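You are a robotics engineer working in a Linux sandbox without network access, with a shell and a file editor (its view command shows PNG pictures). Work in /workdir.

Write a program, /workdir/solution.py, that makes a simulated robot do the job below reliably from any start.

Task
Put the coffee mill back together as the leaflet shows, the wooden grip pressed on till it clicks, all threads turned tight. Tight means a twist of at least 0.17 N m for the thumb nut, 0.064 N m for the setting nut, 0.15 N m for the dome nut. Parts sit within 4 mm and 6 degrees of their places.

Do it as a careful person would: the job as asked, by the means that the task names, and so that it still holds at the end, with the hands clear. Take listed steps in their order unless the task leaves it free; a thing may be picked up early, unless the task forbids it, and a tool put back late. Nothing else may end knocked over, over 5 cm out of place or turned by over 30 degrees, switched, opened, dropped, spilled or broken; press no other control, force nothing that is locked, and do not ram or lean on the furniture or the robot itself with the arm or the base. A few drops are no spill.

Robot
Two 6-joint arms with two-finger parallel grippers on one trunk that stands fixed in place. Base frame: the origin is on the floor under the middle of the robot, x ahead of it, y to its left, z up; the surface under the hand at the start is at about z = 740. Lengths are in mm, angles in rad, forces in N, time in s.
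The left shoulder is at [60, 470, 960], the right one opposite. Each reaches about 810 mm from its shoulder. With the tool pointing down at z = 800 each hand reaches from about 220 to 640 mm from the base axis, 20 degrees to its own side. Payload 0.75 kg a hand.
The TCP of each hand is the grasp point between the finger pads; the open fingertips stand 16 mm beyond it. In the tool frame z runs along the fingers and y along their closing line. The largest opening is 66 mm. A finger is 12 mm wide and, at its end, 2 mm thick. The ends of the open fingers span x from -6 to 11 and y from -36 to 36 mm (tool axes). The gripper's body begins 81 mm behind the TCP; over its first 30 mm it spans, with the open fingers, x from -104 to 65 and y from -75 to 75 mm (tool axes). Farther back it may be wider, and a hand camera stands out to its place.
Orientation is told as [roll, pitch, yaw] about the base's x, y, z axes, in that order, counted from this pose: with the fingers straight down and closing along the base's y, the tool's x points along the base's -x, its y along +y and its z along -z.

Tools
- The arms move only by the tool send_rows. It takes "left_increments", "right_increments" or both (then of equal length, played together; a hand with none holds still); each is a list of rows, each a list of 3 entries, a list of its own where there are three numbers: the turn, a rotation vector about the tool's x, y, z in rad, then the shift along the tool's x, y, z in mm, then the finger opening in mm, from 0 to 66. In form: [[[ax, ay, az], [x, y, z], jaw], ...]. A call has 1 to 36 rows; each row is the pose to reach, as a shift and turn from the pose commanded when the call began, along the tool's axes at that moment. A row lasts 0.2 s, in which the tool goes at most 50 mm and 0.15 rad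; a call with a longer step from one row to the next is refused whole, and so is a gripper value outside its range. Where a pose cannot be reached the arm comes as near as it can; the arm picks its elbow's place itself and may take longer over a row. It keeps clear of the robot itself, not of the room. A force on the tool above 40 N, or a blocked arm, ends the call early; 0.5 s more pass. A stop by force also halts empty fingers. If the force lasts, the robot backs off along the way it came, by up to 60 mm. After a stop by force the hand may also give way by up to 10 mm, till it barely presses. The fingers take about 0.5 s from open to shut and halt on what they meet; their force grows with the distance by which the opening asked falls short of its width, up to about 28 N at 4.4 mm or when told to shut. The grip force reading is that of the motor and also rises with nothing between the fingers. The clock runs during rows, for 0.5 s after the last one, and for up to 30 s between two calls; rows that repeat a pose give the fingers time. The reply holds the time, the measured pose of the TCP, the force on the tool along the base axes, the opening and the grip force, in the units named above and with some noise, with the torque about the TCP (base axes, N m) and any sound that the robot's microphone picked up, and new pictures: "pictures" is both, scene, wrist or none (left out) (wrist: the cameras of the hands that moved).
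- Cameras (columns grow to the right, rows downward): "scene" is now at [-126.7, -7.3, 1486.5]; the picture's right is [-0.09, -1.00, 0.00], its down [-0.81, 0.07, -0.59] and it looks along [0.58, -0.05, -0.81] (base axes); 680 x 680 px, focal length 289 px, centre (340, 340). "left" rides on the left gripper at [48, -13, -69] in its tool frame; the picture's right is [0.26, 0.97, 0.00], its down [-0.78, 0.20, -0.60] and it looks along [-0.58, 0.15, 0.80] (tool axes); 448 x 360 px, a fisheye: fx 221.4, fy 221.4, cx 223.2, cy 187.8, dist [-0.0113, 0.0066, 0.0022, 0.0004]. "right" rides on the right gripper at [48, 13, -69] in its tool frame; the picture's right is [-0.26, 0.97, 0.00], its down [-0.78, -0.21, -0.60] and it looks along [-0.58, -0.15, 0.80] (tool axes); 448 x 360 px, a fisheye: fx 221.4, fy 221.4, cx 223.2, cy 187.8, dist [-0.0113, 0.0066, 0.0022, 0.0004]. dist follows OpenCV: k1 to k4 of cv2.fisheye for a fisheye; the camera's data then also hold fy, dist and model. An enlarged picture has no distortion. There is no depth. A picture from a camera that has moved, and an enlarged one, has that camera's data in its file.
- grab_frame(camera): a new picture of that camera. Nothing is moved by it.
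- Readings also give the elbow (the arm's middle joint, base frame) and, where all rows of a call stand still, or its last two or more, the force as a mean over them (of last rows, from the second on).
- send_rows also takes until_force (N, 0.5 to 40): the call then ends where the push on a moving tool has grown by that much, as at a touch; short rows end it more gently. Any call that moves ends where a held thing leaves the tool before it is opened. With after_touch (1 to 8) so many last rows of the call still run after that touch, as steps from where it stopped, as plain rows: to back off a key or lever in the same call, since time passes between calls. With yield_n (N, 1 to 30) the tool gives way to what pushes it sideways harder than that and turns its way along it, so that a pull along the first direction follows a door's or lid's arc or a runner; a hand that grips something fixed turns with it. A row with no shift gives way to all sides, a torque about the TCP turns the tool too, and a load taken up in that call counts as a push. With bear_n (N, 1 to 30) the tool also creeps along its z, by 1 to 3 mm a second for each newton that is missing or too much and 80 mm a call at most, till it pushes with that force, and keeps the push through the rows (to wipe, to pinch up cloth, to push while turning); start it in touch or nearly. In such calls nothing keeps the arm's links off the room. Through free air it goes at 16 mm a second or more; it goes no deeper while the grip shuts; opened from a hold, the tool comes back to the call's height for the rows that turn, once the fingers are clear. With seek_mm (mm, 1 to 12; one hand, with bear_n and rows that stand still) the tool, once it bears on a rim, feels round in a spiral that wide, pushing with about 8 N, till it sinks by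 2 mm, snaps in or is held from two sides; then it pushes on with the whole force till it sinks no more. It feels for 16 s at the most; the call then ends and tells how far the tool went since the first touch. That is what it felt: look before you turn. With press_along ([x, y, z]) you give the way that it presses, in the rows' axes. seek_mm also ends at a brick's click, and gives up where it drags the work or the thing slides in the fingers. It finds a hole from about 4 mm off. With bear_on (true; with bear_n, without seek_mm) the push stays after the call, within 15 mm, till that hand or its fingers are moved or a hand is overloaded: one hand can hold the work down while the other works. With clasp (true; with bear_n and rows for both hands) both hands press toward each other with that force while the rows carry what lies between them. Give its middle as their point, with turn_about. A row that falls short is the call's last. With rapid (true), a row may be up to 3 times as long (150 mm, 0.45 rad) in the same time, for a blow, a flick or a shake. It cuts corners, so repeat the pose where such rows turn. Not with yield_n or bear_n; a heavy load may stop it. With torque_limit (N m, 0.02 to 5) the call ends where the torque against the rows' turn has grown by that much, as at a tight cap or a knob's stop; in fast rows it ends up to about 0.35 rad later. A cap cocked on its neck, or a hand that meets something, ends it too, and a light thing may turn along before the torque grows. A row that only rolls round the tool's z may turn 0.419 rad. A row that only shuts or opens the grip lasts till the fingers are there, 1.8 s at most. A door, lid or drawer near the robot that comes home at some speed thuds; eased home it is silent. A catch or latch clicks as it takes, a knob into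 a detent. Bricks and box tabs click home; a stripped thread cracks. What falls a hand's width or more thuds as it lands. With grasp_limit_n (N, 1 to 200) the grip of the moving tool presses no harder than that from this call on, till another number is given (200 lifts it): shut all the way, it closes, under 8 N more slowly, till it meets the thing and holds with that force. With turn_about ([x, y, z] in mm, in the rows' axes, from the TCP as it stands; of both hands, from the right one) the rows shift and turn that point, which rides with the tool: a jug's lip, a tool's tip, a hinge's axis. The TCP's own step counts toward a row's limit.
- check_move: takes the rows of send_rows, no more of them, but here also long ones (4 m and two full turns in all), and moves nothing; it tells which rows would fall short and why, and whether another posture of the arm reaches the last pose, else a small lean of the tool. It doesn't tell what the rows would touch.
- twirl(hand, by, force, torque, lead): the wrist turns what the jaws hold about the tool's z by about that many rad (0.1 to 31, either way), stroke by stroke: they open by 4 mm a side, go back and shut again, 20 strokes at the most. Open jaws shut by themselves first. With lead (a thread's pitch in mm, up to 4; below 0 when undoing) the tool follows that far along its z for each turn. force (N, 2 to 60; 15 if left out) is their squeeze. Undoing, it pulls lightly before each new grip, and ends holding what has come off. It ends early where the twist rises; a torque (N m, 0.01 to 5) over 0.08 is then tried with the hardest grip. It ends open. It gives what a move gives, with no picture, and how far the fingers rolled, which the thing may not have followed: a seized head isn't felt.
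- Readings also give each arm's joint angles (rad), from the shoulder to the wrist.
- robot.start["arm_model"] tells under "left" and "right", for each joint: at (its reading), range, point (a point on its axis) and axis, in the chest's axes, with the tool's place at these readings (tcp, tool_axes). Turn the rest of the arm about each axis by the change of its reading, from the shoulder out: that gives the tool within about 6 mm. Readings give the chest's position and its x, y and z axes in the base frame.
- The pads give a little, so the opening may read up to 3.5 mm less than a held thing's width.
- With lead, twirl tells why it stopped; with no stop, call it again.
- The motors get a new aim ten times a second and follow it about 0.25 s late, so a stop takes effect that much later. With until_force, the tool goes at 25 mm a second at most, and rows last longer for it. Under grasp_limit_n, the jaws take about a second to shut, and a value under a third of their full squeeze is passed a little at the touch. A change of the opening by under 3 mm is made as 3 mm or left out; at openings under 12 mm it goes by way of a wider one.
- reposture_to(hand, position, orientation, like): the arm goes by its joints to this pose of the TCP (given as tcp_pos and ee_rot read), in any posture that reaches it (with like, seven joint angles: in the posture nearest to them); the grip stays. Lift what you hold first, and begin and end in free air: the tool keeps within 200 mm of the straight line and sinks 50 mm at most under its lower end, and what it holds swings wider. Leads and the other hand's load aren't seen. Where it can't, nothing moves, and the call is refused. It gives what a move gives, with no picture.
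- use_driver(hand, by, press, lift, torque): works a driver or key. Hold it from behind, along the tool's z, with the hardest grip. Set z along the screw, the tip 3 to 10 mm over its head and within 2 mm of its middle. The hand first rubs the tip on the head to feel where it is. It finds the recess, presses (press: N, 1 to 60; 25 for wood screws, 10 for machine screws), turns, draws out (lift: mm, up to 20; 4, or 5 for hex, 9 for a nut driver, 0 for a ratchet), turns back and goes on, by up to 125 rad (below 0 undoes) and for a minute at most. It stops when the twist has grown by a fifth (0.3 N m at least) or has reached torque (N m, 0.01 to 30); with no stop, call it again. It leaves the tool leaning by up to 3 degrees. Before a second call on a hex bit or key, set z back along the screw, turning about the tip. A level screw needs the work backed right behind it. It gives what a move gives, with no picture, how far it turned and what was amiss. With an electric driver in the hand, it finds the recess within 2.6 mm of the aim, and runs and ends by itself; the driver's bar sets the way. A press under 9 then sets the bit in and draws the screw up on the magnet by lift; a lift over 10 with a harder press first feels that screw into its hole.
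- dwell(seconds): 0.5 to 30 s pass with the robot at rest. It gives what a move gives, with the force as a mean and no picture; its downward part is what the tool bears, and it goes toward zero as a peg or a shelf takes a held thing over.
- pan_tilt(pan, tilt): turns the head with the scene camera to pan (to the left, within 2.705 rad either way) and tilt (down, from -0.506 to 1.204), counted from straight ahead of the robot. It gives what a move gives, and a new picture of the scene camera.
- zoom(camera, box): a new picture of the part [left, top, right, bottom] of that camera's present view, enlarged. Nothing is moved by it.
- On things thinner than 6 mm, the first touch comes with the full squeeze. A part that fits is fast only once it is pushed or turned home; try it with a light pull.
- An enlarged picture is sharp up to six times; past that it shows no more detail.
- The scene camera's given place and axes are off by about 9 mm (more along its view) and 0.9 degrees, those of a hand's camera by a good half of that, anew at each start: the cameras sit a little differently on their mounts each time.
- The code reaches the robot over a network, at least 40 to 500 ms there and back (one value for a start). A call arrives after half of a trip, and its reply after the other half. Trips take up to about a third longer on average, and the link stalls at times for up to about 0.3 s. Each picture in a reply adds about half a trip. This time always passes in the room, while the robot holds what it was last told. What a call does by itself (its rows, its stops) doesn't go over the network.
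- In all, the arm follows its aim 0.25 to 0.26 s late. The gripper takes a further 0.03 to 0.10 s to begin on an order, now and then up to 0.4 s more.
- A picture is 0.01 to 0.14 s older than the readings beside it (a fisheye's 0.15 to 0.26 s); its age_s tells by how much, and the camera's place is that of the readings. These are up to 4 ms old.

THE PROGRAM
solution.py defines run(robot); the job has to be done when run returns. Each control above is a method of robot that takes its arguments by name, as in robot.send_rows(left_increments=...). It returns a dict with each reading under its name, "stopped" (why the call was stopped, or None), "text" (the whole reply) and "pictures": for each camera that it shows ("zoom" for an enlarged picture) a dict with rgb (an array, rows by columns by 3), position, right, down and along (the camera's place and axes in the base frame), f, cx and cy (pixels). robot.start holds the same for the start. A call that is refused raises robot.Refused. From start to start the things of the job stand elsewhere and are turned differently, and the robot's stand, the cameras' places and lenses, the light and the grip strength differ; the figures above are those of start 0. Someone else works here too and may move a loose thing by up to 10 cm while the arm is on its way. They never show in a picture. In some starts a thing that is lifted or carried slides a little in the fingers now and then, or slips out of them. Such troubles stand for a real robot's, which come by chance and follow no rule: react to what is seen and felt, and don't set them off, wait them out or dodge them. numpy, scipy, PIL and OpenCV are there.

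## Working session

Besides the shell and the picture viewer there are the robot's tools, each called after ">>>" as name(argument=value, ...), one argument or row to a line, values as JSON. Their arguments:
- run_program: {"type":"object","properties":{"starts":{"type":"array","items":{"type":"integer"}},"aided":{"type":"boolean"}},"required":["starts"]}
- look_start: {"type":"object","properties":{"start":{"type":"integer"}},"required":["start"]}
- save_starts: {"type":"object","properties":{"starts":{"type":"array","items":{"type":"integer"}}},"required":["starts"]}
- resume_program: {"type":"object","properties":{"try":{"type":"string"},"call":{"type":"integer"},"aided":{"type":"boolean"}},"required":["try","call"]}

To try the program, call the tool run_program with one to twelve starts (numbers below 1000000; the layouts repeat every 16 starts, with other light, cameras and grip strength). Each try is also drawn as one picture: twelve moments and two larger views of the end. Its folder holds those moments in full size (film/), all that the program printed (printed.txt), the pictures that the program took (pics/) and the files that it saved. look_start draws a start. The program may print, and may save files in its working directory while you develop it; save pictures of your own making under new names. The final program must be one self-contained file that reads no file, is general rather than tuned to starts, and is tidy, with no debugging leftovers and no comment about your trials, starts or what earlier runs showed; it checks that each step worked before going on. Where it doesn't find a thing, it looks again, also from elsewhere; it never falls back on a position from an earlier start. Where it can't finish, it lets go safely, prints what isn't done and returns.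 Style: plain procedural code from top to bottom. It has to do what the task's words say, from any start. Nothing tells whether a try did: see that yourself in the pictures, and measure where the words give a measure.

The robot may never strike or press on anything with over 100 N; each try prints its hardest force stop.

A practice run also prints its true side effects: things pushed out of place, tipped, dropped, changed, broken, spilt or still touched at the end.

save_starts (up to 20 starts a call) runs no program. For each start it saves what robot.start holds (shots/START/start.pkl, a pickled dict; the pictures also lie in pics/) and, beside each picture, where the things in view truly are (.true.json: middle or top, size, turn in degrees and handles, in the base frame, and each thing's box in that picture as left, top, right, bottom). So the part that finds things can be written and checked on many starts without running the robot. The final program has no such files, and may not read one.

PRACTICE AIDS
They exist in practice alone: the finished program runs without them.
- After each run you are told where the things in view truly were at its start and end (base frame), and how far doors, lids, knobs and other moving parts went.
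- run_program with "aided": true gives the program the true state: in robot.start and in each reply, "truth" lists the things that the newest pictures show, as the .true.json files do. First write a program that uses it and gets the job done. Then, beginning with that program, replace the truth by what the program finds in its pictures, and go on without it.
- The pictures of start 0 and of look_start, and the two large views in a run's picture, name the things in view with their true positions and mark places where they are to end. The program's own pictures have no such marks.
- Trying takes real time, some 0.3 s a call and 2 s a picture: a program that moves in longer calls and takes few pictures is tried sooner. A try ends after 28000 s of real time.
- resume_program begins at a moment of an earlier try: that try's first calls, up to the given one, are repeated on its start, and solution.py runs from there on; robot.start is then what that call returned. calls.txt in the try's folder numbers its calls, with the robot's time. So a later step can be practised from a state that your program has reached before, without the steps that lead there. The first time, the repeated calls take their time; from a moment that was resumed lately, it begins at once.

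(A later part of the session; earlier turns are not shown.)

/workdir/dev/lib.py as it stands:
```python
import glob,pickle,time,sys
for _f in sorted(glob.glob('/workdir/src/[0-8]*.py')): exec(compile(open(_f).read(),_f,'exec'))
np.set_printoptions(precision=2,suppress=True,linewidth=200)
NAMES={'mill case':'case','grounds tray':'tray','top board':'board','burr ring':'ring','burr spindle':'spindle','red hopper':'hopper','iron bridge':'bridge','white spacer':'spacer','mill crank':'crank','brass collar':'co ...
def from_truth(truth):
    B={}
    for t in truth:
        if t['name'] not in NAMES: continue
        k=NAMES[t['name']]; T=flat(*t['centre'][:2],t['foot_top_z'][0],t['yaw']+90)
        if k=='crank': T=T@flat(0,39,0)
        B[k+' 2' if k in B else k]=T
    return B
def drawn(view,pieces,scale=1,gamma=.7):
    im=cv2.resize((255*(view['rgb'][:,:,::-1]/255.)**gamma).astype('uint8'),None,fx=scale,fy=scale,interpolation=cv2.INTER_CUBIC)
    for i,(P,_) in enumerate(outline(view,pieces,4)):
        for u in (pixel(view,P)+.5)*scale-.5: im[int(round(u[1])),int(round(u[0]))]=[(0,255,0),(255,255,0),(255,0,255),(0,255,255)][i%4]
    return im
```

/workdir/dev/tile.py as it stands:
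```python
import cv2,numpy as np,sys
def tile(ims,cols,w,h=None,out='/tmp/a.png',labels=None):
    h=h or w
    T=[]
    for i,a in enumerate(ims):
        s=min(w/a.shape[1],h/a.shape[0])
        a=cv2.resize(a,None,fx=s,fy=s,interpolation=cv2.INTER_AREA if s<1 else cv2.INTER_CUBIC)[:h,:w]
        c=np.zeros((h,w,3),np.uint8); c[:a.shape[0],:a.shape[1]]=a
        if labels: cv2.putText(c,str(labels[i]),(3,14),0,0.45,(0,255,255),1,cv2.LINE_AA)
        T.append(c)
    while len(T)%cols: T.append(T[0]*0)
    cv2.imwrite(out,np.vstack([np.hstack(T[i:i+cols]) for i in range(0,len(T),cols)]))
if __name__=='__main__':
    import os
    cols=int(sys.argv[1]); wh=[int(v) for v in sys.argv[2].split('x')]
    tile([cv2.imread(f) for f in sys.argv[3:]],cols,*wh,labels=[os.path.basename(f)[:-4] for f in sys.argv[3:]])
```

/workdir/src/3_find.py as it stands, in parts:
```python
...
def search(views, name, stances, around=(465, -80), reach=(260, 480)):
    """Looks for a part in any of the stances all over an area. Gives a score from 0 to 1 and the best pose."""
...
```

>>> run_program(
  starts=[0,1,4,5,7,9],
  aided=true,
)

```text
start 0: the program ran to its end; ended at 1064 s after 769 calls; force stops 0; side effects: mill nut1 is still touched; picture: runs/045_start0/film.png
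truly, at the start (base frame, mm): mill case middle [587.0, -48.0, 812.0], turned -91.0 degrees; grounds tray middle [486.0, 79.0, 757.0], turned -75.0 degrees; top board middle [671.0, 154.0, 754.0], turned -108.0 degrees; burr ring middle [544.0, -182.0, 752.0], turned -63.0 degrees; burr spindle middle [472.0, -231.0, 797.0], turned -118.0 degrees; red hopper middle [645.0, -235.0, 756.0], turned -97.0 degrees; iron bridge middle [391.0, -112.0, 753.0], turned -98.0 degrees; white spacer middle [524.0, 191.0, 746.0], turned -58.0 degrees; mill crank middle [338.0, -104.0, 761.0], turned -98.0 degrees; brass collar middle [510.0, -338.0, 744.0], turned -81.0 degrees; thumb nut middle [385.0, 69.0, 746.0], turned -109.0 degrees; thumb nut middle [412.0, 189.0, 746.0], turned -99.0 degrees; setting nut middle [578.0, 271.0, 745.0], turned -91.0 degrees; dome nut middle [566.0, -308.0, 749.0], turned -69.0 degrees; wooden grip middle [619.0, -355.0, 759.0], turned -96.0 degrees; bridge rest middle [364.0, -108.0, 745.0], turned -98.0 degrees
truly, at the end (base frame, mm): mill case middle [257.0, 53.0, 812.0], turned 2.0 degrees; grounds tray middle [259.0, 40.0, 767.0], turned 2.0 degrees; top board middle [258.0, 52.0, 829.0], turned -178.0 degrees; burr ring middle [257.0, 51.0, 825.0], turned 17.0 degrees; burr spindle middle [259.0, 52.0, 867.0], turned -71.0 degrees; red hopper middle [257.0, 52.0, 850.0], turned 14.0 degrees; iron bridge middle [258.0, 52.0, 869.0], turned -178.0 degrees; white spacer middle [524.0, 191.0, 746.0], turned -58.0 degrees; mill crank middle [338.0, -104.0, 761.0], turned -98.0 degrees; thumb nut middle [307.0, 55.0, 877.0], turned -43.0 degrees; thumb nut middle [345.0, 383.0, 1011.0], turned -55.0 degrees; setting nut middle [578.0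, 271.0, 745.0], turned -91.0 degrees; dome nut middle [566.0, -308.0, 749.0], turned -69.0 degrees; wooden grip middle [619.0, -355.0, 759.0], turned -96.0 degrees; blue xylophone bar middle [445.0, 440.0, 745.0], turned -92.0 degrees; red xylophone bar middle [501.0, 440.0, 745.0], turned -87.0 degrees
768 MISHAP the thumb 2 does not go onto the case
Stopped, as the thumb 2 does not go onto the case. Not done: second thumb nut, tightening the thumb nuts, spacer, setting nut, tightening the setting nut, crank, collar, dome nut, wooden grip
calls 769 cpu 27 MB 282

start 1: the program ran to its end; ended at 298 s after 141 calls; force stops 0; side effects: none; picture: runs/045_start1/film.png
truly, at the start (base frame, mm): mill case middle [631.0, -57.0, 812.0], turned -97.0 degrees; grounds tray middle [433.0, 22.0, 757.0], turned -96.0 degrees; top board middle [702.0, 142.0, 754.0], turned -65.0 degrees; burr ring middle [531.0, -198.0, 752.0], turned -88.0 degrees; burr spindle middle [490.0, -138.0, 797.0], turned -92.0 degrees; red hopper middle [648.0, -217.0, 756.0], turned -101.0 degrees; iron bridge middle [417.0, -140.0, 753.0], turned -99.0 degrees; white spacer middle [492.0, 95.0, 746.0], turned -60.0 degrees; mill crank middle [364.0, -131.0, 761.0], turned -99.0 degrees; brass collar middle [462.0, -251.0, 744.0], turned -98.0 degrees; thumb nut middle [400.0, 142.0, 746.0], turned -90.0 degrees; thumb nut middle [506.0, 246.0, 746.0], turned -57.0 degrees; setting nut middle [610.0, 271.0, 745.0], turned -105.0 degrees; dome nut middle [552.0, -293.0, 749.0], turned -67.0 degrees; wooden grip middle [643.0, -317.0, 759.0], turned -92.0 degrees; bridge rest middle [391.0, -136.0, 745.0], turned -99.0 degrees
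truly, at the end (base frame, mm): mill case middle [251.0, 1.0, 812.0], turned 1.0 degrees; grounds tray middle [316.0, 224.0, 757.0], turned -31.0 degrees; top board middle [702.0, 142.0, 754.0], turned -65.0 degrees; burr ring middle [531.0, -198.0, 752.0], turned -88.0 degrees; burr spindle middle [490.0, -138.0, 797.0], turned -92.0 degrees; red hopper middle [648.0, -217.0, 756.0], turned -101.0 degrees; iron bridge middle [417.0, -140.0, 753.0], turned -99.0 degrees; white spacer middle [492.0, 95.0, 746.0], turned -60.0 degrees; mill crank middle [364.0, -131.0, 761.0], turned -99.0 degrees; brass collar middle [462.0, -251.0, 744.0], turned -98.0 degrees; thumb nut middle [400.0, 142.0, 746.0], turned -90.0 degrees; thumb nut middle [506.0, 246.0, 746.0], turned -57.0 degrees; setting nut middle [610.0, 271.0, 745.0], turned -105.0 degrees; dome nut middle [552.0, -293.0, 749.0], turned -67.0 degrees; wooden grip middle [643.0, -317.0, 759.0], turned -92.0 degrees; blue xylophone bar middle [445.0, 440.0, 745.0], turned -92.0 degrees
140 MISHAP no hand can bring the board to its place
Stopped, as no hand can bring the board to its place. Not done: top board, tray, shutting the tray, burr ring, spindle, hopper, bridge, first thumb nut, second thumb nut, tightening the thumb nuts, spacer, setting nut, tightening the setting nut, crank, collar, dome nut, wooden grip
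calls 141 cpu 36 MB 281

start 4: the program ran to its end; ended at 194 s after 101 calls; force stops 0; side effects: mill board is still touched; picture: runs/045_start4/film.png
truly, at the start (base frame, mm): mill case middle [645.0, -56.0, 812.0], turned -79.0 degrees; grounds tray middle [451.0, 58.0, 757.0], turned -60.0 degrees; top board middle [705.0, 136.0, 754.0], turned -94.0 degrees; burr ring middle [482.0, -67.0, 752.0], turned -74.0 degrees; burr spindle middle [568.0, -271.0, 797.0], turned -84.0 degrees; red hopper middle [657.0, -211.0, 756.0], turned -65.0 degrees; iron bridge middle [448.0, -215.0, 753.0], turned -123.0 degrees; white spacer middle [502.0, 156.0, 746.0], turned -85.0 degrees; mill crank middle [402.0, -185.0, 761.0], turned -123.0 degrees; brass collar middle [465.0, -308.0, 744.0], turned -78.0 degrees; thumb nut middle [545.0, 232.0, 746.0], turned -67.0 degrees; thumb nut middle [446.0, 259.0, 746.0], turned -91.0 degrees; setting nut middle [595.0, 153.0, 745.0], turned -96.0 degrees; dome nut middle [627.0, -378.0, 749.0], turned -73.0 degrees; wooden grip middle [695.0, -347.0, 759.0], turned -81.0 degrees; bridge rest middle [425.0, -201.0, 745.0], turned -123.0 degrees
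truly, at the end (base frame, mm): mill case middle [262.0, 3.0, 812.0], turned 1.0 degrees; grounds tray middle [451.0, 58.0, 757.0], turned -60.0 degrees; top board middle [328.0, 349.0, 1006.0], turned -90.0 degrees; burr ring middle [482.0, -67.0, 752.0], turned -74.0 degrees; burr spindle middle [568.0, -271.0, 797.0], turned -84.0 degrees; red hopper middle [657.0, -211.0, 756.0], turned -65.0 degrees; iron bridge middle [448.0, -215.0, 753.0], turned -123.0 degrees; white spacer middle [502.0, 156.0, 746.0], turned -85.0 degrees; mill crank middle [402.0, -185.0, 761.0], turned -123.0 degrees; brass collar middle [465.0, -308.0, 744.0], turned -78.0 degrees; thumb nut middle [545.0, 232.0, 746.0], turned -67.0 degrees; thumb nut middle [446.0, 259.0, 746.0], turned -91.0 degrees; setting nut middle [595.0, 153.0, 745.0], turned -96.0 degrees; dome nut middle [627.0, -378.0, 749.0], turned -73.0 degrees; wooden grip middle [695.0, -347.0, 759.0], turned -81.0 degrees; blue xylophone bar middle [445.0, 440.0, 745.0], turned -92.0 degrees
99 MISHAP the mill is not where it was
Stopped, as the mill is not where it was. Not done: top board, tray, shutting the tray, burr ring, spindle, hopper, bridge, first thumb nut, second thumb nut, tightening the thumb nuts, spacer, setting nut, tightening the setting nut, crank, collar, dome nut, wooden grip
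calls 101 cpu 10 MB 282

start 5: the program ran to its end; ended at 122 s after 70 calls; force stops 0; side effects: none; picture: runs/045_start5/film.png
truly, at the start (base frame, mm): mill case middle [639.0, -63.0, 812.0], turned -84.0 degrees; grounds tray middle [435.0, 67.0, 757.0], turned -114.0 degrees; top board middle [674.0, 113.0, 754.0], turned -96.0 degrees; burr ring middle [577.0, -184.0, 752.0], turned -90.0 degrees; burr spindle middle [479.0, -235.0, 797.0], turned -106.0 degrees; red hopper middle [667.0, -211.0, 756.0], turned -86.0 degrees; iron bridge middle [491.0, -119.0, 753.0], turned -108.0 degrees; white spacer middle [574.0, 78.0, 746.0], turned -97.0 degrees; mill crank middle [439.0, -102.0, 761.0], turned -108.0 degrees; brass collar middle [472.0, -351.0, 744.0], turned -109.0 degrees; thumb nut middle [517.0, 202.0, 746.0], turned -91.0 degrees; thumb nut middle [566.0, 139.0, 746.0], turned -68.0 degrees; setting nut middle [586.0, 274.0, 745.0], turned -104.0 degrees; dome nut middle [548.0, -251.0, 749.0], turned -102.0 degrees; wooden grip middle [589.0, -340.0, 759.0], turned -101.0 degrees; bridge rest middle [465.0, -111.0, 745.0], turned -108.0 degrees
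truly, at the end (base frame, mm): mill case middle [639.0, -63.0, 812.0], turned -84.0 degrees; grounds tray middle [434.0, 76.0, 757.0], turned -80.0 degrees; top board middle [674.0, 113.0, 754.0], turned -96.0 degrees; burr ring middle [577.0, -184.0, 752.0], turned -90.0 degrees; burr spindle middle [479.0, -235.0, 797.0], turned -106.0 degrees; red hopper middle [667.0, -211.0, 756.0], turned -86.0 degrees; iron bridge middle [491.0, -119.0, 753.0], turned -108.0 degrees; white spacer middle [574.0, 78.0, 746.0], turned -97.0 degrees; mill crank middle [439.0, -102.0, 761.0], turned -108.0 degrees; brass collar middle [472.0, -351.0, 744.0], turned -109.0 degrees; thumb nut middle [517.0, 202.0, 746.0], turned -91.0 degrees; thumb nut middle [566.0, 139.0, 746.0], turned -68.0 degrees; setting nut middle [586.0, 274.0, 745.0], turned -104.0 degrees; dome nut middle [548.0, -251.0, 749.0], turned -102.0 degrees; wooden grip middle [589.0, -340.0, 759.0], turned -101.0 degrees; blue xylophone bar middle [445.0, 440.0, 745.0], turned -92.0 degrees
69 MISHAP stopped in row 13 (left hand): the held thing left the tool; the commanded pose is now the measured one
Stopped, as stopped in row 13 (left hand): the held thing left the tool; the commanded pose is now the measured one. Not done: case, top board, tray, shutting the tray, burr ring, spindle, hopper, bridge, first thumb nut, second thumb nut, tightening the thumb nuts, spacer, setting nut, tightening the setting nut, crank, collar, dome nut, wooden grip
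70 MISHAP the tray left the fingers
"solution.py", line 916, in travel
    follow(hand, [angles for a, b in zip(corners, corners[1:]) if a is not b
    ~~~~~~^^^^^^^^^^^^^^^^^^^^^^^^^^^^^^^^^^^^^^^^^^^^^^^^^^^^^^^^^^^^^^^^^^
                  for angles in path_between(hand, a, b, speed, False)])
                  ^^^^^^^^^^^^^^^^^^^^^^^^^^^^^^^^^^^^^^^^^^^^^^^^^^^^^^
  File "solution.py", line 673, in follow
    send(hand, commands)
    ~~~~^^^^^^^^^^^^^^^^
  File "solution.py", line 1595, in <lambda>
    old = _G[name]; _G[name] = lambda *a, **k: f(old, *a, **k)
                                               ~^^^^^^^^^^^^^^
  File "solution.py", line 1676, in _
    r = old(hand, *a, **k); _D['log'][-1][2].update(hand=hand, cmd=ARMS[hand]['command'].copy(), q=joints(hand)); return r
  File "solution.py", line 651, in send
    raise Mishap(f'the {arm["held"]} left the fingers')
<run_path>.Mishap: the tray left the fingers

calls 70 cpu 10 MB 284

start 7: the program ran to its end; ended at 1678 s after 940 calls; force stops 0; side effects: none; picture: runs/045_start7/film.png
truly, at the start (base frame, mm): mill case middle [647.0, -65.0, 812.0], turned -94.0 degrees; grounds tray middle [426.0, -20.0, 757.0], turned -82.0 degrees; top board middle [679.0, 136.0, 754.0], turned -60.0 degrees; burr ring middle [541.0, -180.0, 752.0], turned -93.0 degrees; burr spindle middle [586.0, -254.0, 797.0], turned -100.0 degrees; red hopper middle [672.0, -222.0, 756.0], turned -74.0 degrees; iron bridge middle [459.0, -195.0, 753.0], turned -81.0 degrees; white spacer middle [536.0, 55.0, 746.0], turned -104.0 degrees; mill crank middle [406.0, -202.0, 761.0], turned -81.0 degrees; brass collar middle [546.0, -251.0, 744.0], turned -87.0 degrees; thumb nut middle [565.0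, 256.0, 746.0], turned -85.0 degrees; thumb nut middle [328.0, 146.0, 746.0], turned -54.0 degrees; setting nut middle [557.0, 146.0, 745.0], turned -108.0 degrees; dome nut middle [551.0, -338.0, 749.0], turned -80.0 degrees; wooden grip middle [704.0, -336.0, 759.0], turned -85.0 degrees; bridge rest middle [433.0, -199.0, 745.0], turned -81.0 degrees
truly, at the end (base frame, mm): mill case middle [261.0, 18.0, 812.0], turned -4.0 degrees; grounds tray middle [261.0, 6.0, 767.0], turned -4.0 degrees; top board middle [260.0, 19.0, 829.0], turned -4.0 degrees; burr ring middle [261.0, 18.0, 825.0], turned -40.0 degrees; burr spindle middle [263.0, 19.0, 867.0], turned -56.0 degrees; red hopper middle [262.0, 18.0, 849.0], turned -38.0 degrees; iron bridge middle [262.0, 19.0, 868.0], turned 176.0 degrees; white spacer middle [536.0, 55.0, 746.0], turned -104.0 degrees; mill crank middle [406.0, -203.0, 761.0], turned -81.0 degrees; thumb nut middle [211.0, 22.0, 877.0], turned -142.0 degrees; thumb nut middle [311.0, 15.0, 877.0], turned 3.0 degrees; setting nut middle [557.0, 146.0, 745.0], turned -108.0 degrees; dome nut middle [551.0, -338.0, 749.0], turned -80.0 degrees; wooden grip middle [704.0, -336.0, 759.0], turned -85.0 degrees; blue xylophone bar middle [445.0, 440.0, 745.0], turned -92.0 degrees; red xylophone bar middle [501.0, 440.0, 745.0], turned -87.0 degrees
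939 MISHAP stopped in row 3 (left hand): the held thing left the tool; the commanded pose is now the measured one
Stopped, as stopped in row 3 (left hand): the held thing left the tool; the commanded pose is now the measured one. Not done: tightening the thumb nuts, spacer, setting nut, tightening the setting nut, crank, collar, dome nut, wooden grip
calls 940 cpu 29 MB 282

start 9: the program ran to its end; ended at 603 s after 402 calls; force stops 0; side effects: none; picture: runs/045_start9/film.png
truly, at the start (base frame, mm): mill case middle [648.0, -47.0, 812.0], turned -96.0 degrees; grounds tray middle [482.0, 36.0, 757.0], turned -108.0 degrees; top board middle [643.0, 123.0, 754.0], turned -80.0 degrees; burr ring middle [573.0, -170.0, 752.0], turned -111.0 degrees; burr spindle middle [566.0, -247.0, 797.0], turned -126.0 degrees; red hopper middle [679.0, -197.0, 756.0], turned -91.0 degrees; iron bridge middle [411.0, -118.0, 753.0], turned -78.0 degrees; white spacer middle [441.0, 122.0, 746.0], turned -88.0 degrees; mill crank middle [358.0, -128.0, 761.0], turned -78.0 degrees; brass collar middle [517.0, -272.0, 744.0], turned -97.0 degrees; thumb nut middle [371.0, 39.0, 746.0], turned -59.0 degrees; thumb nut middle [438.0, 173.0, 746.0], turned -93.0 degrees; setting nut middle [540.0, 234.0, 745.0], turned -55.0 degrees; dome nut middle [446.0, -229.0, 749.0], turned -98.0 degrees; wooden grip middle [543.0, -333.0, 759.0], turned -68.0 degrees; red wound bobbin middle [390.0, -810.0, 746.0], turned -90.0 degrees
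truly, at the end (base frame, mm): mill case middle [260.0, 31.0, 812.0], turned 0.0 degrees; grounds tray middle [261.0, 18.0, 767.0], turned 0.0 degrees; top board middle [259.0, 31.0, 829.0], turned 180.0 degrees; burr ring middle [260.0, 29.0, 825.0], turned -140.0 degrees; burr spindle middle [261.0, 31.0, 867.0], turned -96.0 degrees; red hopper middle [259.0, 28.0, 849.0], turned 13.0 degrees; iron bridge middle [411.0, -118.0, 753.0], turned -78.0 degrees; white spacer middle [441.0, 122.0, 746.0], turned -88.0 degrees; mill crank middle [358.0, -128.0, 761.0], turned -78.0 degrees; brass collar middle [517.0, -272.0, 744.0], turned -97.0 degrees; thumb nut middle [324.0, 196.0, 746.0], turned -90.0 degrees; thumb nut middle [438.0, 173.0, 746.0], turned -93.0 degrees; setting nut middle [540.0, 234.0, 745.0], turned -55.0 degrees; dome nut middle [446.0, -229.0, 749.0], turned -98.0 degrees; wooden grip middle [543.0, -333.0, 759.0], turned -68.0 degrees; blue xylophone bar middle [445.0, 440.0, 745.0], turned -92.0 degrees
401 MISHAP the hopper does not sit in its place
Stopped, as the hopper does not sit in its place. Not done: hopper, bridge, first thumb nut, second thumb nut, tightening the thumb nuts, spacer, setting nut, tightening the setting nut, crank, collar, dome nut, wooden grip
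calls 402 cpu 19 MB 282
```

```bash
cd /workdir; echo; sed -n '/step 10 /,$p' runs/045_start0/log.txt | cut -c1-160 | head -48; echo ---4; tail -12 runs/045_start4/log.txt | cut -c1-160; echo ---5; tail -7 runs/045_start5/log.txt | cut -c1-300; echo ---9;  tail -14 runs/045_start9/log.txt | cut -c1-160
```

```text
[538 818s] ======== step 10 second thumb nut cpu 23
[540 822s] locate left True 0.94/180 moved [ 0.2 -0.1  1. ] thumb 2 [413.4 196.6 741. ] y-9 ERR[1.4 7.6 1.5] dy0.3 t0.0/0
[547 831s] glide True -1 at0 [-2.7  1.7 -1.3] end [-2.7  1.7 -1.3  1.9]
[548 832s] take left thumb 2 [411.4 198.2 758. ] az-54/t-1 miss [ 2.5 -0.7  1.5  0.1  0.7  0.3] w 22.8
[551 841s] load 0.97/198 [-5.1  0.8 -1.7 -0.  -0.2  7.8] thumb 2 [225.8  25.7 925.3] y-2 ERR[3.7 4.9 1.7] dy1.0 t1.5/2
[552 841s] mill [ 0.9  2.5  0.9  0.1  0.4 -2.6] cas 0.71/212 boa 0.73/253 tra 0.00/0 rin 0.82/79 spi 0.60/10 hop 0.96/203 bri 0.91/138 thu 0.00/0
[552 841s]    . case [260.2  58.7 741.1] y93 ERR[4.3 4.7 1.1] dy0.6 t0.9/0
[552 841s]    . spindle [260.3  58.  811.1] y47 ERR[3.4 4.5 0.6] dy-0.0 t1.2/0
[552 841s]    . thumb [311.1  61.6 871.3] y77 ERR[4.2 6.5 0.8] dy1.3 t0.9/0
[568 858s] glide False 4 
     x [-0.7 -0.8 -0.4 -0.4 -0.3 -0.3 -0.  -0.1 -0.  -0.1 -0.1 -0.   0.1  0.1] 
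     y [ 1.2  1.6  1.   0.8  0.7  0.4 -0.  -0.1 -0.   0.2  0.  -0.2 -0.4 -0.8] 
     z [ 8.1  7.2  6.6  5.4  4.   3.3  2.3  1.6  0.4 -0.1 -0.1 -0.2 -0.2 -0.3] 
     F [ 1.6  0.7  1.9  1.3  0.9  1.5  0.8  1.1  1.6  8.7  8.7 12.9 11.5 12.5]
[572 863s] load 0.95/198 [-0.5  0.1  0.1  0.5  1.2  3.9] thumb 2 [231.9  44.2 924.5] y2 ERR[3.  4.3 1. ] dy0.9 t0.9/1
[573 863s] mill [ 1.6  1.1 -0.4  0.  -0.   0.1] cas 0.35/215 boa 0.74/252 tra 0.00/0 rin 0.82/90 spi 0.17/1 hop 0.96/183 bri 0.94/163 thu 0.00/0
[573 863s]    . case [261.8  59.8 740.7] y93 ERR[5.9 5.8 0.7] dy0.7 t0.9/0
[573 863s]    . spindle [261.   58.2 810.6] y47 ERR[3.7 4.2 0.1] dy-0.0 t1.3/0
[573 863s]    . thumb [311.9  60.7 870.9] y77 ERR[5.  5.7 0.4] dy1.3 t0.9/0
[591 881s] glide False 4 
     x [-0.3 -0.3 -0.3 -0.3 -0.2  0.   0.1 -0.   0.1  0.1  0.1  0.2  0.2  0.3] 
     y [ 1.5  1.   0.7  0.6  0.4  0.1 -0.4 -0.3 -0.4 -0.4 -0.5 -0.6 -0.7 -0.9] 
     z [ 9.6  7.5  6.6  5.   4.8  3.9  2.4  1.4  0.   0.   0.   0.  -0.1 -0.1] 
     F [ 1.   1.6  0.6  0.9  1.6  1.9  1.6  1.6  5.8  7.9 10.2 11.7 11.9 14.2]
[595 886s] load 0.95/198 [-0.6 -0.3  0.   0.2  0.8  0.4] thumb 2 [233.5  44.3 923.9] y5 ERR[2.5 4.4 1.4] dy0.5 t1.1/2
[596 886s] mill [-0.   1.8  0.1 -0.1  0.   0.1] cas 0.38/214 boa 0.78/253 tra 0.00/0 rin 0.77/89 spi 0.50/5 hop 0.96/182 bri 0.91/129 thu 0.00/0
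[596 886s]    . case [261.8  61.7 740.7] y93 ERR[5.9 8.7 0.8] dy0.8 t0.9/0
[596 886s]    . spindle [262.9  59.2 810.7] y47 ERR[5.5 5.3 0.2] dy0.0 t2.0/0
[596 886s]    . thumb [313.8  62.1 870.9] y77 ERR[6.9 7.1 0.4] dy1.4 t0.9/0
[612 902s] glide False 4 
     x [-1.4 -1.3 -1.2 -0.9 -0.7 -0.6 -0.4 -0.9 -0.5 -0.4 -0.3 -0.3 -0.2 -0.2] 
     y [-0.1 -0.2 -0.7 -0.5 -0.5 -0.6 -0.9 -0.2 -0.2 -0.3 -0.5 -0.7 -0.8 -0.8] 
     z [ 9.2  8.   7.2  5.2  4.6  3.8  2.5  0.9  0.1 -0.3 -0.3 -0.3 -0.3 -0.2] 
     F [ 1.5  1.6  2.   2.1  2.4  1.9  1.4  2.2  0.9  9.2  9.9 10.2 11.9 13.5]
[616 906s] load 0.95/193 [ 0.7  0.7 -0.4  0.2  0.6 -0. ] thumb 2 [232.8  48.4 924.7] y6 ERR[2.8 4.5 1.2] dy0.8 t1.0/2
[617 906s] mill [ 0.1 -0.4  0.   0.1  0.   1.1] cas 0.41/216 boa 0.76/254 tra 0.00/0 rin 0.76/86 spi 0.19/11 hop 0.96/184 bri 0.91/165 thu 0.00/0
[617 906s]    . case [261.9  61.3 740.8] y94 ERR[6.  8.3 0.8] dy1.9 t0.9/0
[617 906s]    . spindle [262.8  61.5 810.7] y47 ERR[5.7 9.2 0.2] dy-0.0 t1.0/0
[617 906s]    . thumb [313.7  64.3 871. ] y77 ERR[6.8 9.3 0.4] dy0.4 t0.9/0
[634 924s] glide False 4 
     x [-1.9 -1.9 -1.5 -1.3 -1.5 -1.3 -1.  -1.1 -1.  -0.9 -0.9 -0.8 -0.8 -0.7] 
     y [ 0.4  0.2  0.2 -0.1  0.2 -0.2 -0.3 -0.6 -0.4 -0.5 -0.6 -0.7 -0.9 -1. ] 
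     z [ 8.5  7.3  6.4  5.2  3.8  2.8  1.6  0.9 -0.3 -0.2 -0.2 -0.2 -0.2 -0.3] 
     F [ 2.   1.1  2.   1.2  1.6  1.8  0.9  1.3  7.3  9.3 10.9 11.3 12.3 13.5]
[638 929s] load 0.94/197 [-0.9 -1.  -0.4  0.4  0.2  0.1] thumb 2 [233.5  44.7 923.6] y6 ERR[2.4 4.8 1.1] dy0.5 t1.2/2
[639 929s] mill [-1.6 -2.4 -0.1 -0.1 -0.  -0.3] cas 0.45/217 boa 0.75/254 tra 0.00/0 rin 0.74/93 spi 0.30/5 hop 0.97/179 bri 0.90/131 thu 0.00/0
[639 929s]    . case [260.3  58.9 740.7] y94 ERR[4.4 5.9 0.7] dy1.6 t0.9/0
[639 929s]    . spindle [263.1  60.1 810.7] y47 ERR[6.1 7.8 0.2] dy-0.0 t1.0/0
---4
     z [ 9.6  7.8  5.7  3.4  1.9  1.5 -0.2 -0.1 -0.3 -0.2] 
     F [-2.1 -3.8 -1.3 -1.7  0.4  2.4  4.   7.1  9.9 11.4]
[78 142s] let_go [312.   -2.9 830.2] az90/t44 w 13.7
[82 147s] locate right True 0.72/405 moved [ 0.1 -2.5  0.6] case [263.3   2.4 740.6] y91 ERR[ 1.3 -0.6  0.6] dy-0.3 t0.0/0
[82 147s] ======== step 2 top board cpu 9
[85 161s] locate left True 0.90/122 moved [0.5 0.3 2.5] board [706.5 133.5 752.2] y-4 ERR[ 1.5 -2.5  1.9] dy-0.3 t0.0/0
[93 171s] glide True -1 at0 [1.3 0.5 0.1] end [1.3 0.5 0.1 2.7]
[94 172s] take left board [704.3 175.5 772.7] az-4/t51 miss [-0.7  0.5  0.9  0.2 -0.7 -0.3] w 39.9
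[98 184s] load 0.82/125 [ 0.5 -1.4 -1.   0.   0.4  0. ] board [226.9  13.2 913. ] y-89 ERR[-0.1  0.1  1.7] dy-0.3 t0.5/1
[99 184s] MISHAP the mill is not where it was
[99 184s] mill [0. 0. 0. 0. 0. 0.] 0.4411764705882353
[99 184s]    . case [263.3   2.4 740.6] y91 ERR[ 1.3 -0.6  0.6] dy-0.3 t0.0/0
---5
[57 94s] put_aside tray
[59 101s] locate left True 0.87/567 moved [0.6 0.6 0.8] tray [434.8  69.7 740.8] y-23 ERR[-0.7  2.9  0.5] dy0.9 t0.0/0
[66 109s] glide True -1 at0 [0.1 0.1 0. ] end [0.1 0.1 0.  2.9]
[67 111s] take left tray [411.1  80.2 770.7] az-23/t0 miss [ 0.   0.4  0.1  0.  -0.3 -0. ] w 56.2
[69 117s] NEWS send_rows ['stopped in row 13 (left hand): the held thing left the tool; the commanded pose is now the measured one']
[69 117s] MISHAP stopped in row 13 (left hand): the held thing left the tool; the commanded pose is now the measured one
[70 122s] MISHAP the tray left the fingers
---9
     z [ 4.   3.4  2.9  2.   0.8  0.6 -1.  -1.3 -2.6 -3.9 -3.9 -3.8 -3.8 -3.8] 
     F [1.1 1.7 1.2 1.9 1.3 1.5 0.5 1.4 1.8 2.9 5.1 6.1 6.5 6.4]
[382 574s] load 0.94/247 [ 0.3  0.1  0.1 -0.1 -0.1  0.5] hopper [261.4  44.7 928.4] y105 ERR[-0.4 -0.1 -1.7] dy0.0 t1.1/1
[383 574s] mill [ 1.7  0.8  1.2  0.4 -0.3 -0.3] cas 0.66/118 boa 0.52/173 tra 0.21/14 rin 0.95/237 spi 0.89/114
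[383 574s]    . case [261.   29.6 739.4] y90 ERR[ 0.5 -1.7 -0.6] dy0.2 t0.5/0
[383 574s]    . spindle [259.8  29.4 809.4] y28 ERR[-1.1 -1.3 -1.1] dy0.0 t0.2/0
[397 592s] glide True 4 at0 [-0.3 -2.2 -0. ] end [ 1.  -0.6 -4.2  0.9]
[397 592s] glide True 4 at0 [ 1.  -0.6 -4.2] end [ 1.  -0.6 -4.2  0.9]
[397 592s] let_go [291.7   1.9 863.9] az46/t1 w 1.1
[401 597s] mill [ 0.  -1.  -0.4 -0.7 -0.  -0.5] cas 0.66/155 boa 0.71/166 tra 0.56/31 rin 0.94/119 spi 0.86/100 hop 0.32/330
[401 597s]    . case [261.1  28.7 739. ] y90 ERR[ 0.5 -1.7 -1. ] dy-0.3 t0.7/0
[401 597s]    . spindle [260.4  29.2 809. ] y29 ERR[-0.7 -1.3 -1.5] dy0.0 t0.5/0
[401 597s]    . hopper [261.   29.8 832.1] y105 ERR[ 1.8  1.9 -1.1] dy-0.0 t0.8/0
[401 597s] MISHAP the hopper does not sit in its place
```

```bash
cd /workdir; sed -n '/step 11 /,$p' runs/045_start7/log.txt | cut -c1-130 | grep -v "^\[[0-9 s]*\]    \." | head -70; ls runs/045_start0/v0[5-7]*mill.pkl | tr '\n' ' '
```

```text
[787 1441s] ======== step 11 tightening the thumb nuts cpu 28
[789 1442s] mill [-2.1 -0.3  0.3 -0.2 -0.  -0.7] cas 0.40/15 boa 0.88/110 tra 0.00/0 rin 0.53/83 spi 0.00/0 hop 0.92/181 bri 0.88/
[793 1450s] mill [-0.3  1.1  0.1  0.   0.   0.2] cas 0.87/55 boa 0.84/91 tra 0.00/0 rin 0.58/14 spi 0.00/0 hop 0.92/128 bri 0.81/4
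[796 1456s] grip_nut h=1.92 miss [ 0.  -0.3  0.  -0.1 -0.1  0.1] w 22.4
[798 1459s] turn False q6 -1.90 [-0.2  0.1 -0.1] Mz 0.1 Fz 9.8 w 22.4
[799 1460s] turn False q6 -1.80 [-0.1  0.1  0. ] Mz 0.08 Fz 12.2 w 22.4
[800 1462s] turn False q6 -1.66 [-0.1  0.2 -0.1] Mz 0.08 Fz 11.8 w 22.4
[801 1463s] turn False q6 -1.54 [-0.1  0.  -0.1] Mz 0.08 Fz 11.3 w 22.4
[802 1464s] turn False q6 -1.41 [-0.1  0.2  0. ] Mz 0.06 Fz 11.6 w 22.2
[803 1465s] turn False q6 -1.25 [-0.1  0.2 -0.1] Mz 0.09 Fz 10.6 w 22.2
[804 1467s] turn False q6 -1.13 [0.  0.2 0.2] Mz 0.1 Fz 10.1 w 22.2
[805 1468s] turn False q6 -1.02 [0.1 0.2 0. ] Mz 0.06 Fz 10.0 w 22.2
[806 1469s] turn False q6 -0.87 [ 0.1  0.1 -0.1] Mz 0.07 Fz 11.7 w 22.2
[807 1470s] turn False q6 -0.73 [ 0.1  0.2 -0. ] Mz 0.09 Fz 13.1 w 22.2
[808 1472s] turn False q6 -0.61 [ 0.   0.2 -0.2] Mz 0.05 Fz 13.3 w 22.2
[809 1473s] turn False q6 -0.44 [ 0.2  0.2 -0.1] Mz 0.06 Fz 13.9 w 22.2
[810 1474s] turn False q6 -0.29 [0.2 0.1 0. ] Mz 0.09 Fz 12.1 w 22.2
[811 1475s] turn False q6 -0.17 [ 0.3  0.  -0.1] Mz 0.08 Fz 11.4 w 22.2
[812 1476s] turn False q6 -0.04 [0.1 0.1 0. ] Mz 0.07 Fz 11.4 w 22.2
[813 1478s] turn False q6 0.10 [ 0.3  0.1 -0.1] Mz 0.07 Fz 11.3 w 22.2
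[814 1479s] turn False q6 0.25 [0.3 0.2 0.2] Mz 0.09 Fz 12.0 w 22.2
[815 1480s] turn False q6 0.36 [ 0.2 -0.  -0.1] Mz 0.06 Fz 13.9 w 22.2
[816 1481s] turn False q6 0.52 [ 0.2 -0.1 -0.1] Mz 0.06 Fz 10.0 w 22.2
[817 1483s] turn False q6 0.68 [ 0.3 -0.1 -0.1] Mz 0.08 Fz 9.1 w 22.2
[818 1484s] turn False q6 0.81 [ 0.2 -0.2 -0.1] Mz 0.07 Fz 13.0 w 22.2
[819 1485s] turn False q6 0.95 [ 0.2 -0.1  0. ] Mz 0.05 Fz 10.7 w 22.2
[820 1486s] turn False q6 1.12 [0.2 0.1 0. ] Mz 0.03 Fz 10.4 w 22.2
[821 1488s] turn False q6 1.32 [ 0.3 -0.3 -0.1] Mz 0.05 Fz 12.1 w 22.2
[822 1489s] turn False q6 1.48 [ 0.1 -0.2 -0.1] Mz 0.07 Fz 10.6 w 22.2
[823 1490s] turn False q6 1.63 [-0.2 -0.4  0.1] Mz 0.06 Fz 9.6 w 22.2
[824 1491s] turn False q6 1.78 [ 0.1 -0.2 -0.1] Mz 0.07 Fz 9.4 w 22.2
[825 1492s] turn False q6 1.92 [ 0.  -0.2 -0. ] Mz 0.04 Fz 8.6 w 22.2
[826 1494s] turn False q6 2.11 [ 0.2 -0.3 -0.2] Mz 0.0 Fz 9.4 w 22.2
[827 1495s] turn False q6 2.34 [-0.2 -0.3 -0.1] Mz 0.09 Fz 7.1 w 22.2
[828 1496s] turn False q6 2.45 [-0.  -0.2 -0.1] Mz 0.05 Fz 10.1 w 22.2
[829 1497s] turn False q6 2.60 [-0.3 -0.2  0.1] Mz 0.01 Fz 9.1 w 22.2
[833 1504s] mill [ 0.1  0.6  0.   0.  -0.2 -0.2] cas 0.84/26 boa 0.86/87 tra 0.00/0 rin 0.00/0 spi 0.00/0 hop 0.94/124 bri 0.82/56
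[835 1511s] grip_nut h=1.26 miss [ 1.1  0.7 -0.2  0.1 -0.   0.1] w 23.9
[837 1514s] turn False q6 -2.29 [ 0.1 -0.  -0.1] Mz 0.1 Fz 10.5 w 23.8
[838 1515s] turn False q6 -2.18 [-0.  -0.1  0. ] Mz 0.05 Fz 12.1 w 23.8
[839 1516s] turn False q6 -2.01 [ 0.   0.1 -0. ] Mz 0.08 Fz 9.6 w 23.8
[840 1518s] turn False q6 -1.88 [-0.  -0.1 -0.1] Mz 0.1 Fz 10.0 w 23.8
[841 1519s] turn False q6 -1.77 [ 0.  0. -0.] Mz 0.03 Fz 9.8 w 23.8
[842 1520s] turn False q6 -1.59 [ 0.1 -0.  -0.1] Mz 0.05 Fz 11.0 w 23.8
[843 1521s] turn False q6 -1.41 [-0.  0. -0.] Mz 0.08 Fz 12.3 w 23.9
[844 1523s] turn False q6 -1.28 [ 0.  -0.1 -0.1] Mz 0.04 Fz 9.6 w 23.8
[845 1524s] turn False q6 -1.11 [-0. -0.  0.] Mz 0.08 Fz 11.3 w 23.9
[846 1525s] turn False q6 -0.97 [-0.  -0.1  0. ] Mz 0.07 Fz 10.0 w 23.9
[847 1526s] turn False q6 -0.83 [-0.   0.  -0.1] Mz 0.07 Fz 13.0 w 23.9
[848 1528s] turn False q6 -0.69 [ 0.  0. -0.] Mz 0.07 Fz 10.4 w 23.9
[849 1529s] turn False q6 -0.55 [ 0.1 -0.  -0.1] Mz 0.09 Fz 9.2 w 23.9
[850 1530s] turn False q6 -0.42 [-0.  0. -0.] Mz 0.02 Fz 8.9 w 23.9
[851 1531s] turn False q6 -0.22 [-0.  -0.1  0. ] Mz 0.07 Fz 10.1 w 23.9
[852 1533s] turn False q6 -0.08 [ 0.  -0.  -0.1] Mz 0.07 Fz 11.5 w 23.9
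[853 1534s] turn False q6 0.07 [-0.1  0.  -0. ] Mz 0.04 Fz 9.8 w 23.9
[854 1535s] turn False q6 0.25 [-0. -0.  0.] Mz 0.06 Fz 8.6 w 23.9
[855 1536s] turn False q6 0.41 [-0.1 -0.   0. ] Mz 0.02 Fz 9.5 w 23.9
[856 1538s] turn False q6 0.61 [ 0.   0.  -0.1] Mz 0.04 Fz 11.1 w 23.8
[857 1539s] turn False q6 0.80 [-0.1  0.1  0. ] Mz 0.03 Fz 10.2 w 23.8
[858 1540s] turn False q6 0.98 [-0.  -0.  -0.1] Mz 0.09 Fz 9.1 w 23.8
[859 1541s] turn False q6 1.11 [ 0. -0.  0.] Mz 0.09 Fz 11.0 w 23.8
[860 1542s] turn False q6 1.23 [-0.1  0.1  0. ] Mz 0.04 Fz 9.3 w 23.8
[861 1544s] turn False q6 1.41 [ 0.   0.  -0.1] Mz 0.09 Fz 11.2 w 23.8
[862 1545s] turn False q6 1.53 [ 0.  0. -0.] Mz 0.07 Fz 11.6 w 23.8
[863 1546s] turn False q6 1.67 [-0.   0.1 -0.1] Mz 0.07 Fz 9.9 w 23.8
[864 1548s] turn False q6 1.81 [ 0. -0. -0.] Mz 0.06 Fz 10.8 w 23.8
[865 1549s] turn False q6 1.96 [-0.   0.1  0. ] Mz 0.05 Fz 8.4 w 23.8
[866 1550s] turn False q6 2.14 [-0.   0.1  0. ] Mz 0.05 Fz 8.7 w 23.8
[867 1551s] turn False q6 2.30 [0.  0.1 0.1] Mz 0.13 Fz 7.8 w 23.8
[868 1552s] turn False q6 2.39 [-0. -0.  0.] Mz 0.04 Fz 9.4 w 23.8
runs/045_start0/v0506_mill.pkl runs/045_start0/v0514_mill.pkl runs/045_start0/v0523_mill.pkl runs/045_start0/v0531_mill.pkl runs/045_start0/v0552_mill.pkl runs/045_start0/v0573_mill.pkl runs/045_start0/v0596_mill.pkl runs/045_start0/v0617_mill.pkl runs/045_start0/v0639_mill.pkl runs/045_start0/v0661_mill.pkl runs/045_start0/v0683_mill.pkl runs/045_start0/v0706_mill.pkl runs/045_start0/v0727_mill.pkl runs/045_start0/v0749_mill.pkl 
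```

```bash
cd /workdir; cat > dev/turns.py <<'E'
"""turns.py RUN [from_step]: compact view of nut turning"""
import sys,re
L=open(f'/workdir/runs/{sys.argv[1]}/log.txt').read()
if len(sys.argv)>2: L=L[L.index(f'step {sys.argv[2]} '):]
cur=[]
def flush():
    if cur: print('   q6',cur[0][0],'->',cur[-1][0],'Mz',' '.join(str(round(100*float(c[1]))) for c in cur),'F',cur[0][2],cur[-1][2],'w',cur[-1][3],'STOP'*any(c[4] for c in cur)); cur.clear()
for l in L.split('\n'):
    m=re.search(r'turn (\w+) q6 (\S+) .* Mz (\S+) Fz (\S+) w (\S+)',l)
    if m: cur.append((*m.groups()[1:],m[1]=='True'))
    elif 'grip_nut' in l or '====' in l or 'MISHAP' in l or 'NEWS' in l and 'torque' not in l: flush(); print(l[:130])
flush()
E
python3 dev/turns.py 045_start7 9;  python3 dev/ov.py 045_start0:0552 045_start0:0573 045_start4:0099 045_start9:0401 045_start9:0383 045_start7:0793
```

```text
[481 902s] grip_nut h=5.82 miss [ 1.   0.2  0.4 -0.3 -0.2  0.1] w 22.4
   q6 2.59 -> 2.59 Mz 5 F 0.9 0.9 w 22.2 
[489 918s] grip_nut h=5.28 miss [ 0.9 -0.8  0.6 -0.3 -0.1  0. ] w 22.4
   q6 2.58 -> 2.58 Mz 8 F 0.5 0.5 w 22.2 
[497 934s] grip_nut h=4.48 miss [ 0.5  0.3  0.7  0.1 -0.1 -0.1] w 22.4
   q6 2.59 -> 2.59 Mz 5 F 3.4 3.4 w 22.2 
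[505 952s] grip_nut h=3.88 miss [ 1.1  0.5  0.1  0.  -0.  -0.1] w 22.2
   q6 2.59 -> 2.59 Mz 5 F 4.0 4.0 w 22.2 
[513 970s] grip_nut h=3.08 miss [ 0.6  1.2  0.1 -0.  -0.  -0. ] w 23.8
   q6 2.58 -> 2.58 Mz 7 F 0.7 0.7 w 23.8 
[521 987s] grip_nut h=1.93 miss [-0.  -1.3  0.3 -0.2 -0.3 -0.1] w 23.1
   q6 2.59 -> 2.59 Mz 5 F 3.2 3.2 w 22.0 
[529 1007s] grip_nut h=1.55 miss [ 1.6 -0.3 -0.5  0.   0.2 -0. ] w 23.9
   q6 2.59 -> 2.59 Mz 5 F 1.0 1.0 w 23.8 
[538 1026s] grip_nut h=0.59 miss [-0.7 -0.  -1.9  0.1  0.  -0. ] w 23.5
   q6 2.58 -> 2.58 Mz 11 F 0.3 0.3 w 21.8 
[546 1044s] grip_nut h=-0.53 miss [ 0.4  0.7 -0.9  0.2  0.1 -0. ] w 22.4
[550 1052s] ======== step 10 second thumb nut cpu 23
[742 1348s] grip_nut h=5.74 miss [-0.7  0.2  0.1 -0.2  0.1  0.2] w 22.2
   q6 2.59 -> 2.59 Mz 4 F 0.8 0.8 w 22.2 
[749 1362s] grip_nut h=4.09 miss [ 0.   0.1  1.1  0.4  0.3 -3. ] w 22.2
   q6 2.59 -> 2.59 Mz 9 F 2.2 2.2 w 22.1 
[758 1380s] grip_nut h=3.37 miss [-0.1  1.  -1.2  0.2  0.1 -0.1] w 22.4
   q6 2.58 -> 2.58 Mz 7 F 0.3 0.3 w 22.1 
[766 1397s] grip_nut h=2.98 miss [ 0.5  0.7 -0.9  0.3  0.2  0. ] w 22.2
   q6 2.58 -> 2.58 Mz 6 F 2.8 2.8 w 22.1 
[774 1414s] grip_nut h=0.90 miss [-0.  -1.2  0.5 -0.2  0.1 -0.1] w 22.4
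   q6 2.59 -> 2.59 Mz 4 F 2.5 2.5 w 22.1 
[783 1433s] grip_nut h=-1.12 miss [-0.2  1.1 -1.3  0.1  0.2  0. ] w 22.4
[787 1441s] ======== step 11 tightening the thumb nuts cpu 28
[796 1456s] grip_nut h=1.92 miss [ 0.  -0.3  0.  -0.1 -0.1  0.1] w 22.4
   q6 -1.90 -> 2.60 Mz 10 8 8 8 6 9 10 6 7 9 5 6 9 8 7 7 9 6 6 8 7 5 3 5 7 6 7 4 0 9 5 1 F 9.8 9.1 w 22.2 
[835 1511s] grip_nut h=1.26 miss [ 1.1  0.7 -0.2  0.1 -0.   0.1] w 23.9
   q6 -2.29 -> 2.57 Mz 10 5 8 10 3 5 8 4 8 7 7 7 9 2 7 7 4 6 2 4 3 9 9 4 9 7 7 6 5 5 13 4 7 F 10.5 8.7 w 23.8 
[875 1565s] grip_nut h=0.34 miss [ 0.4  0.4 -0.8  0.1  0.1  0.1] w 23.8
   q6 -1.93 -> 2.44 Mz 5 6 11 7 8 11 7 3 5 5 7 9 8 3 8 6 6 11 9 11 8 8 11 14 10 10 17 17 16 -7 22 26 20 28 40 36 F 11.3 7.9 w 22.4 
[931 1659s] grip_nut h=0.26 miss [0.4 2.6 0.5 0.4 0.2 0.1] w 22.8
   q6 -1.93 -> -1.25 Mz 37 28 16 16 1 F 9.0 11.4 w 16.2 
[939 1671s] NEWS send_rows ['stopped in row 3 (left hand): the held thing left the tool; the commanded pose is now the measured on
[939 1671s] MISHAP stopped in row 3 (left hand): the held thing left the tool; the commanded pose is now the measured one
(448, 448, 3) 6
```

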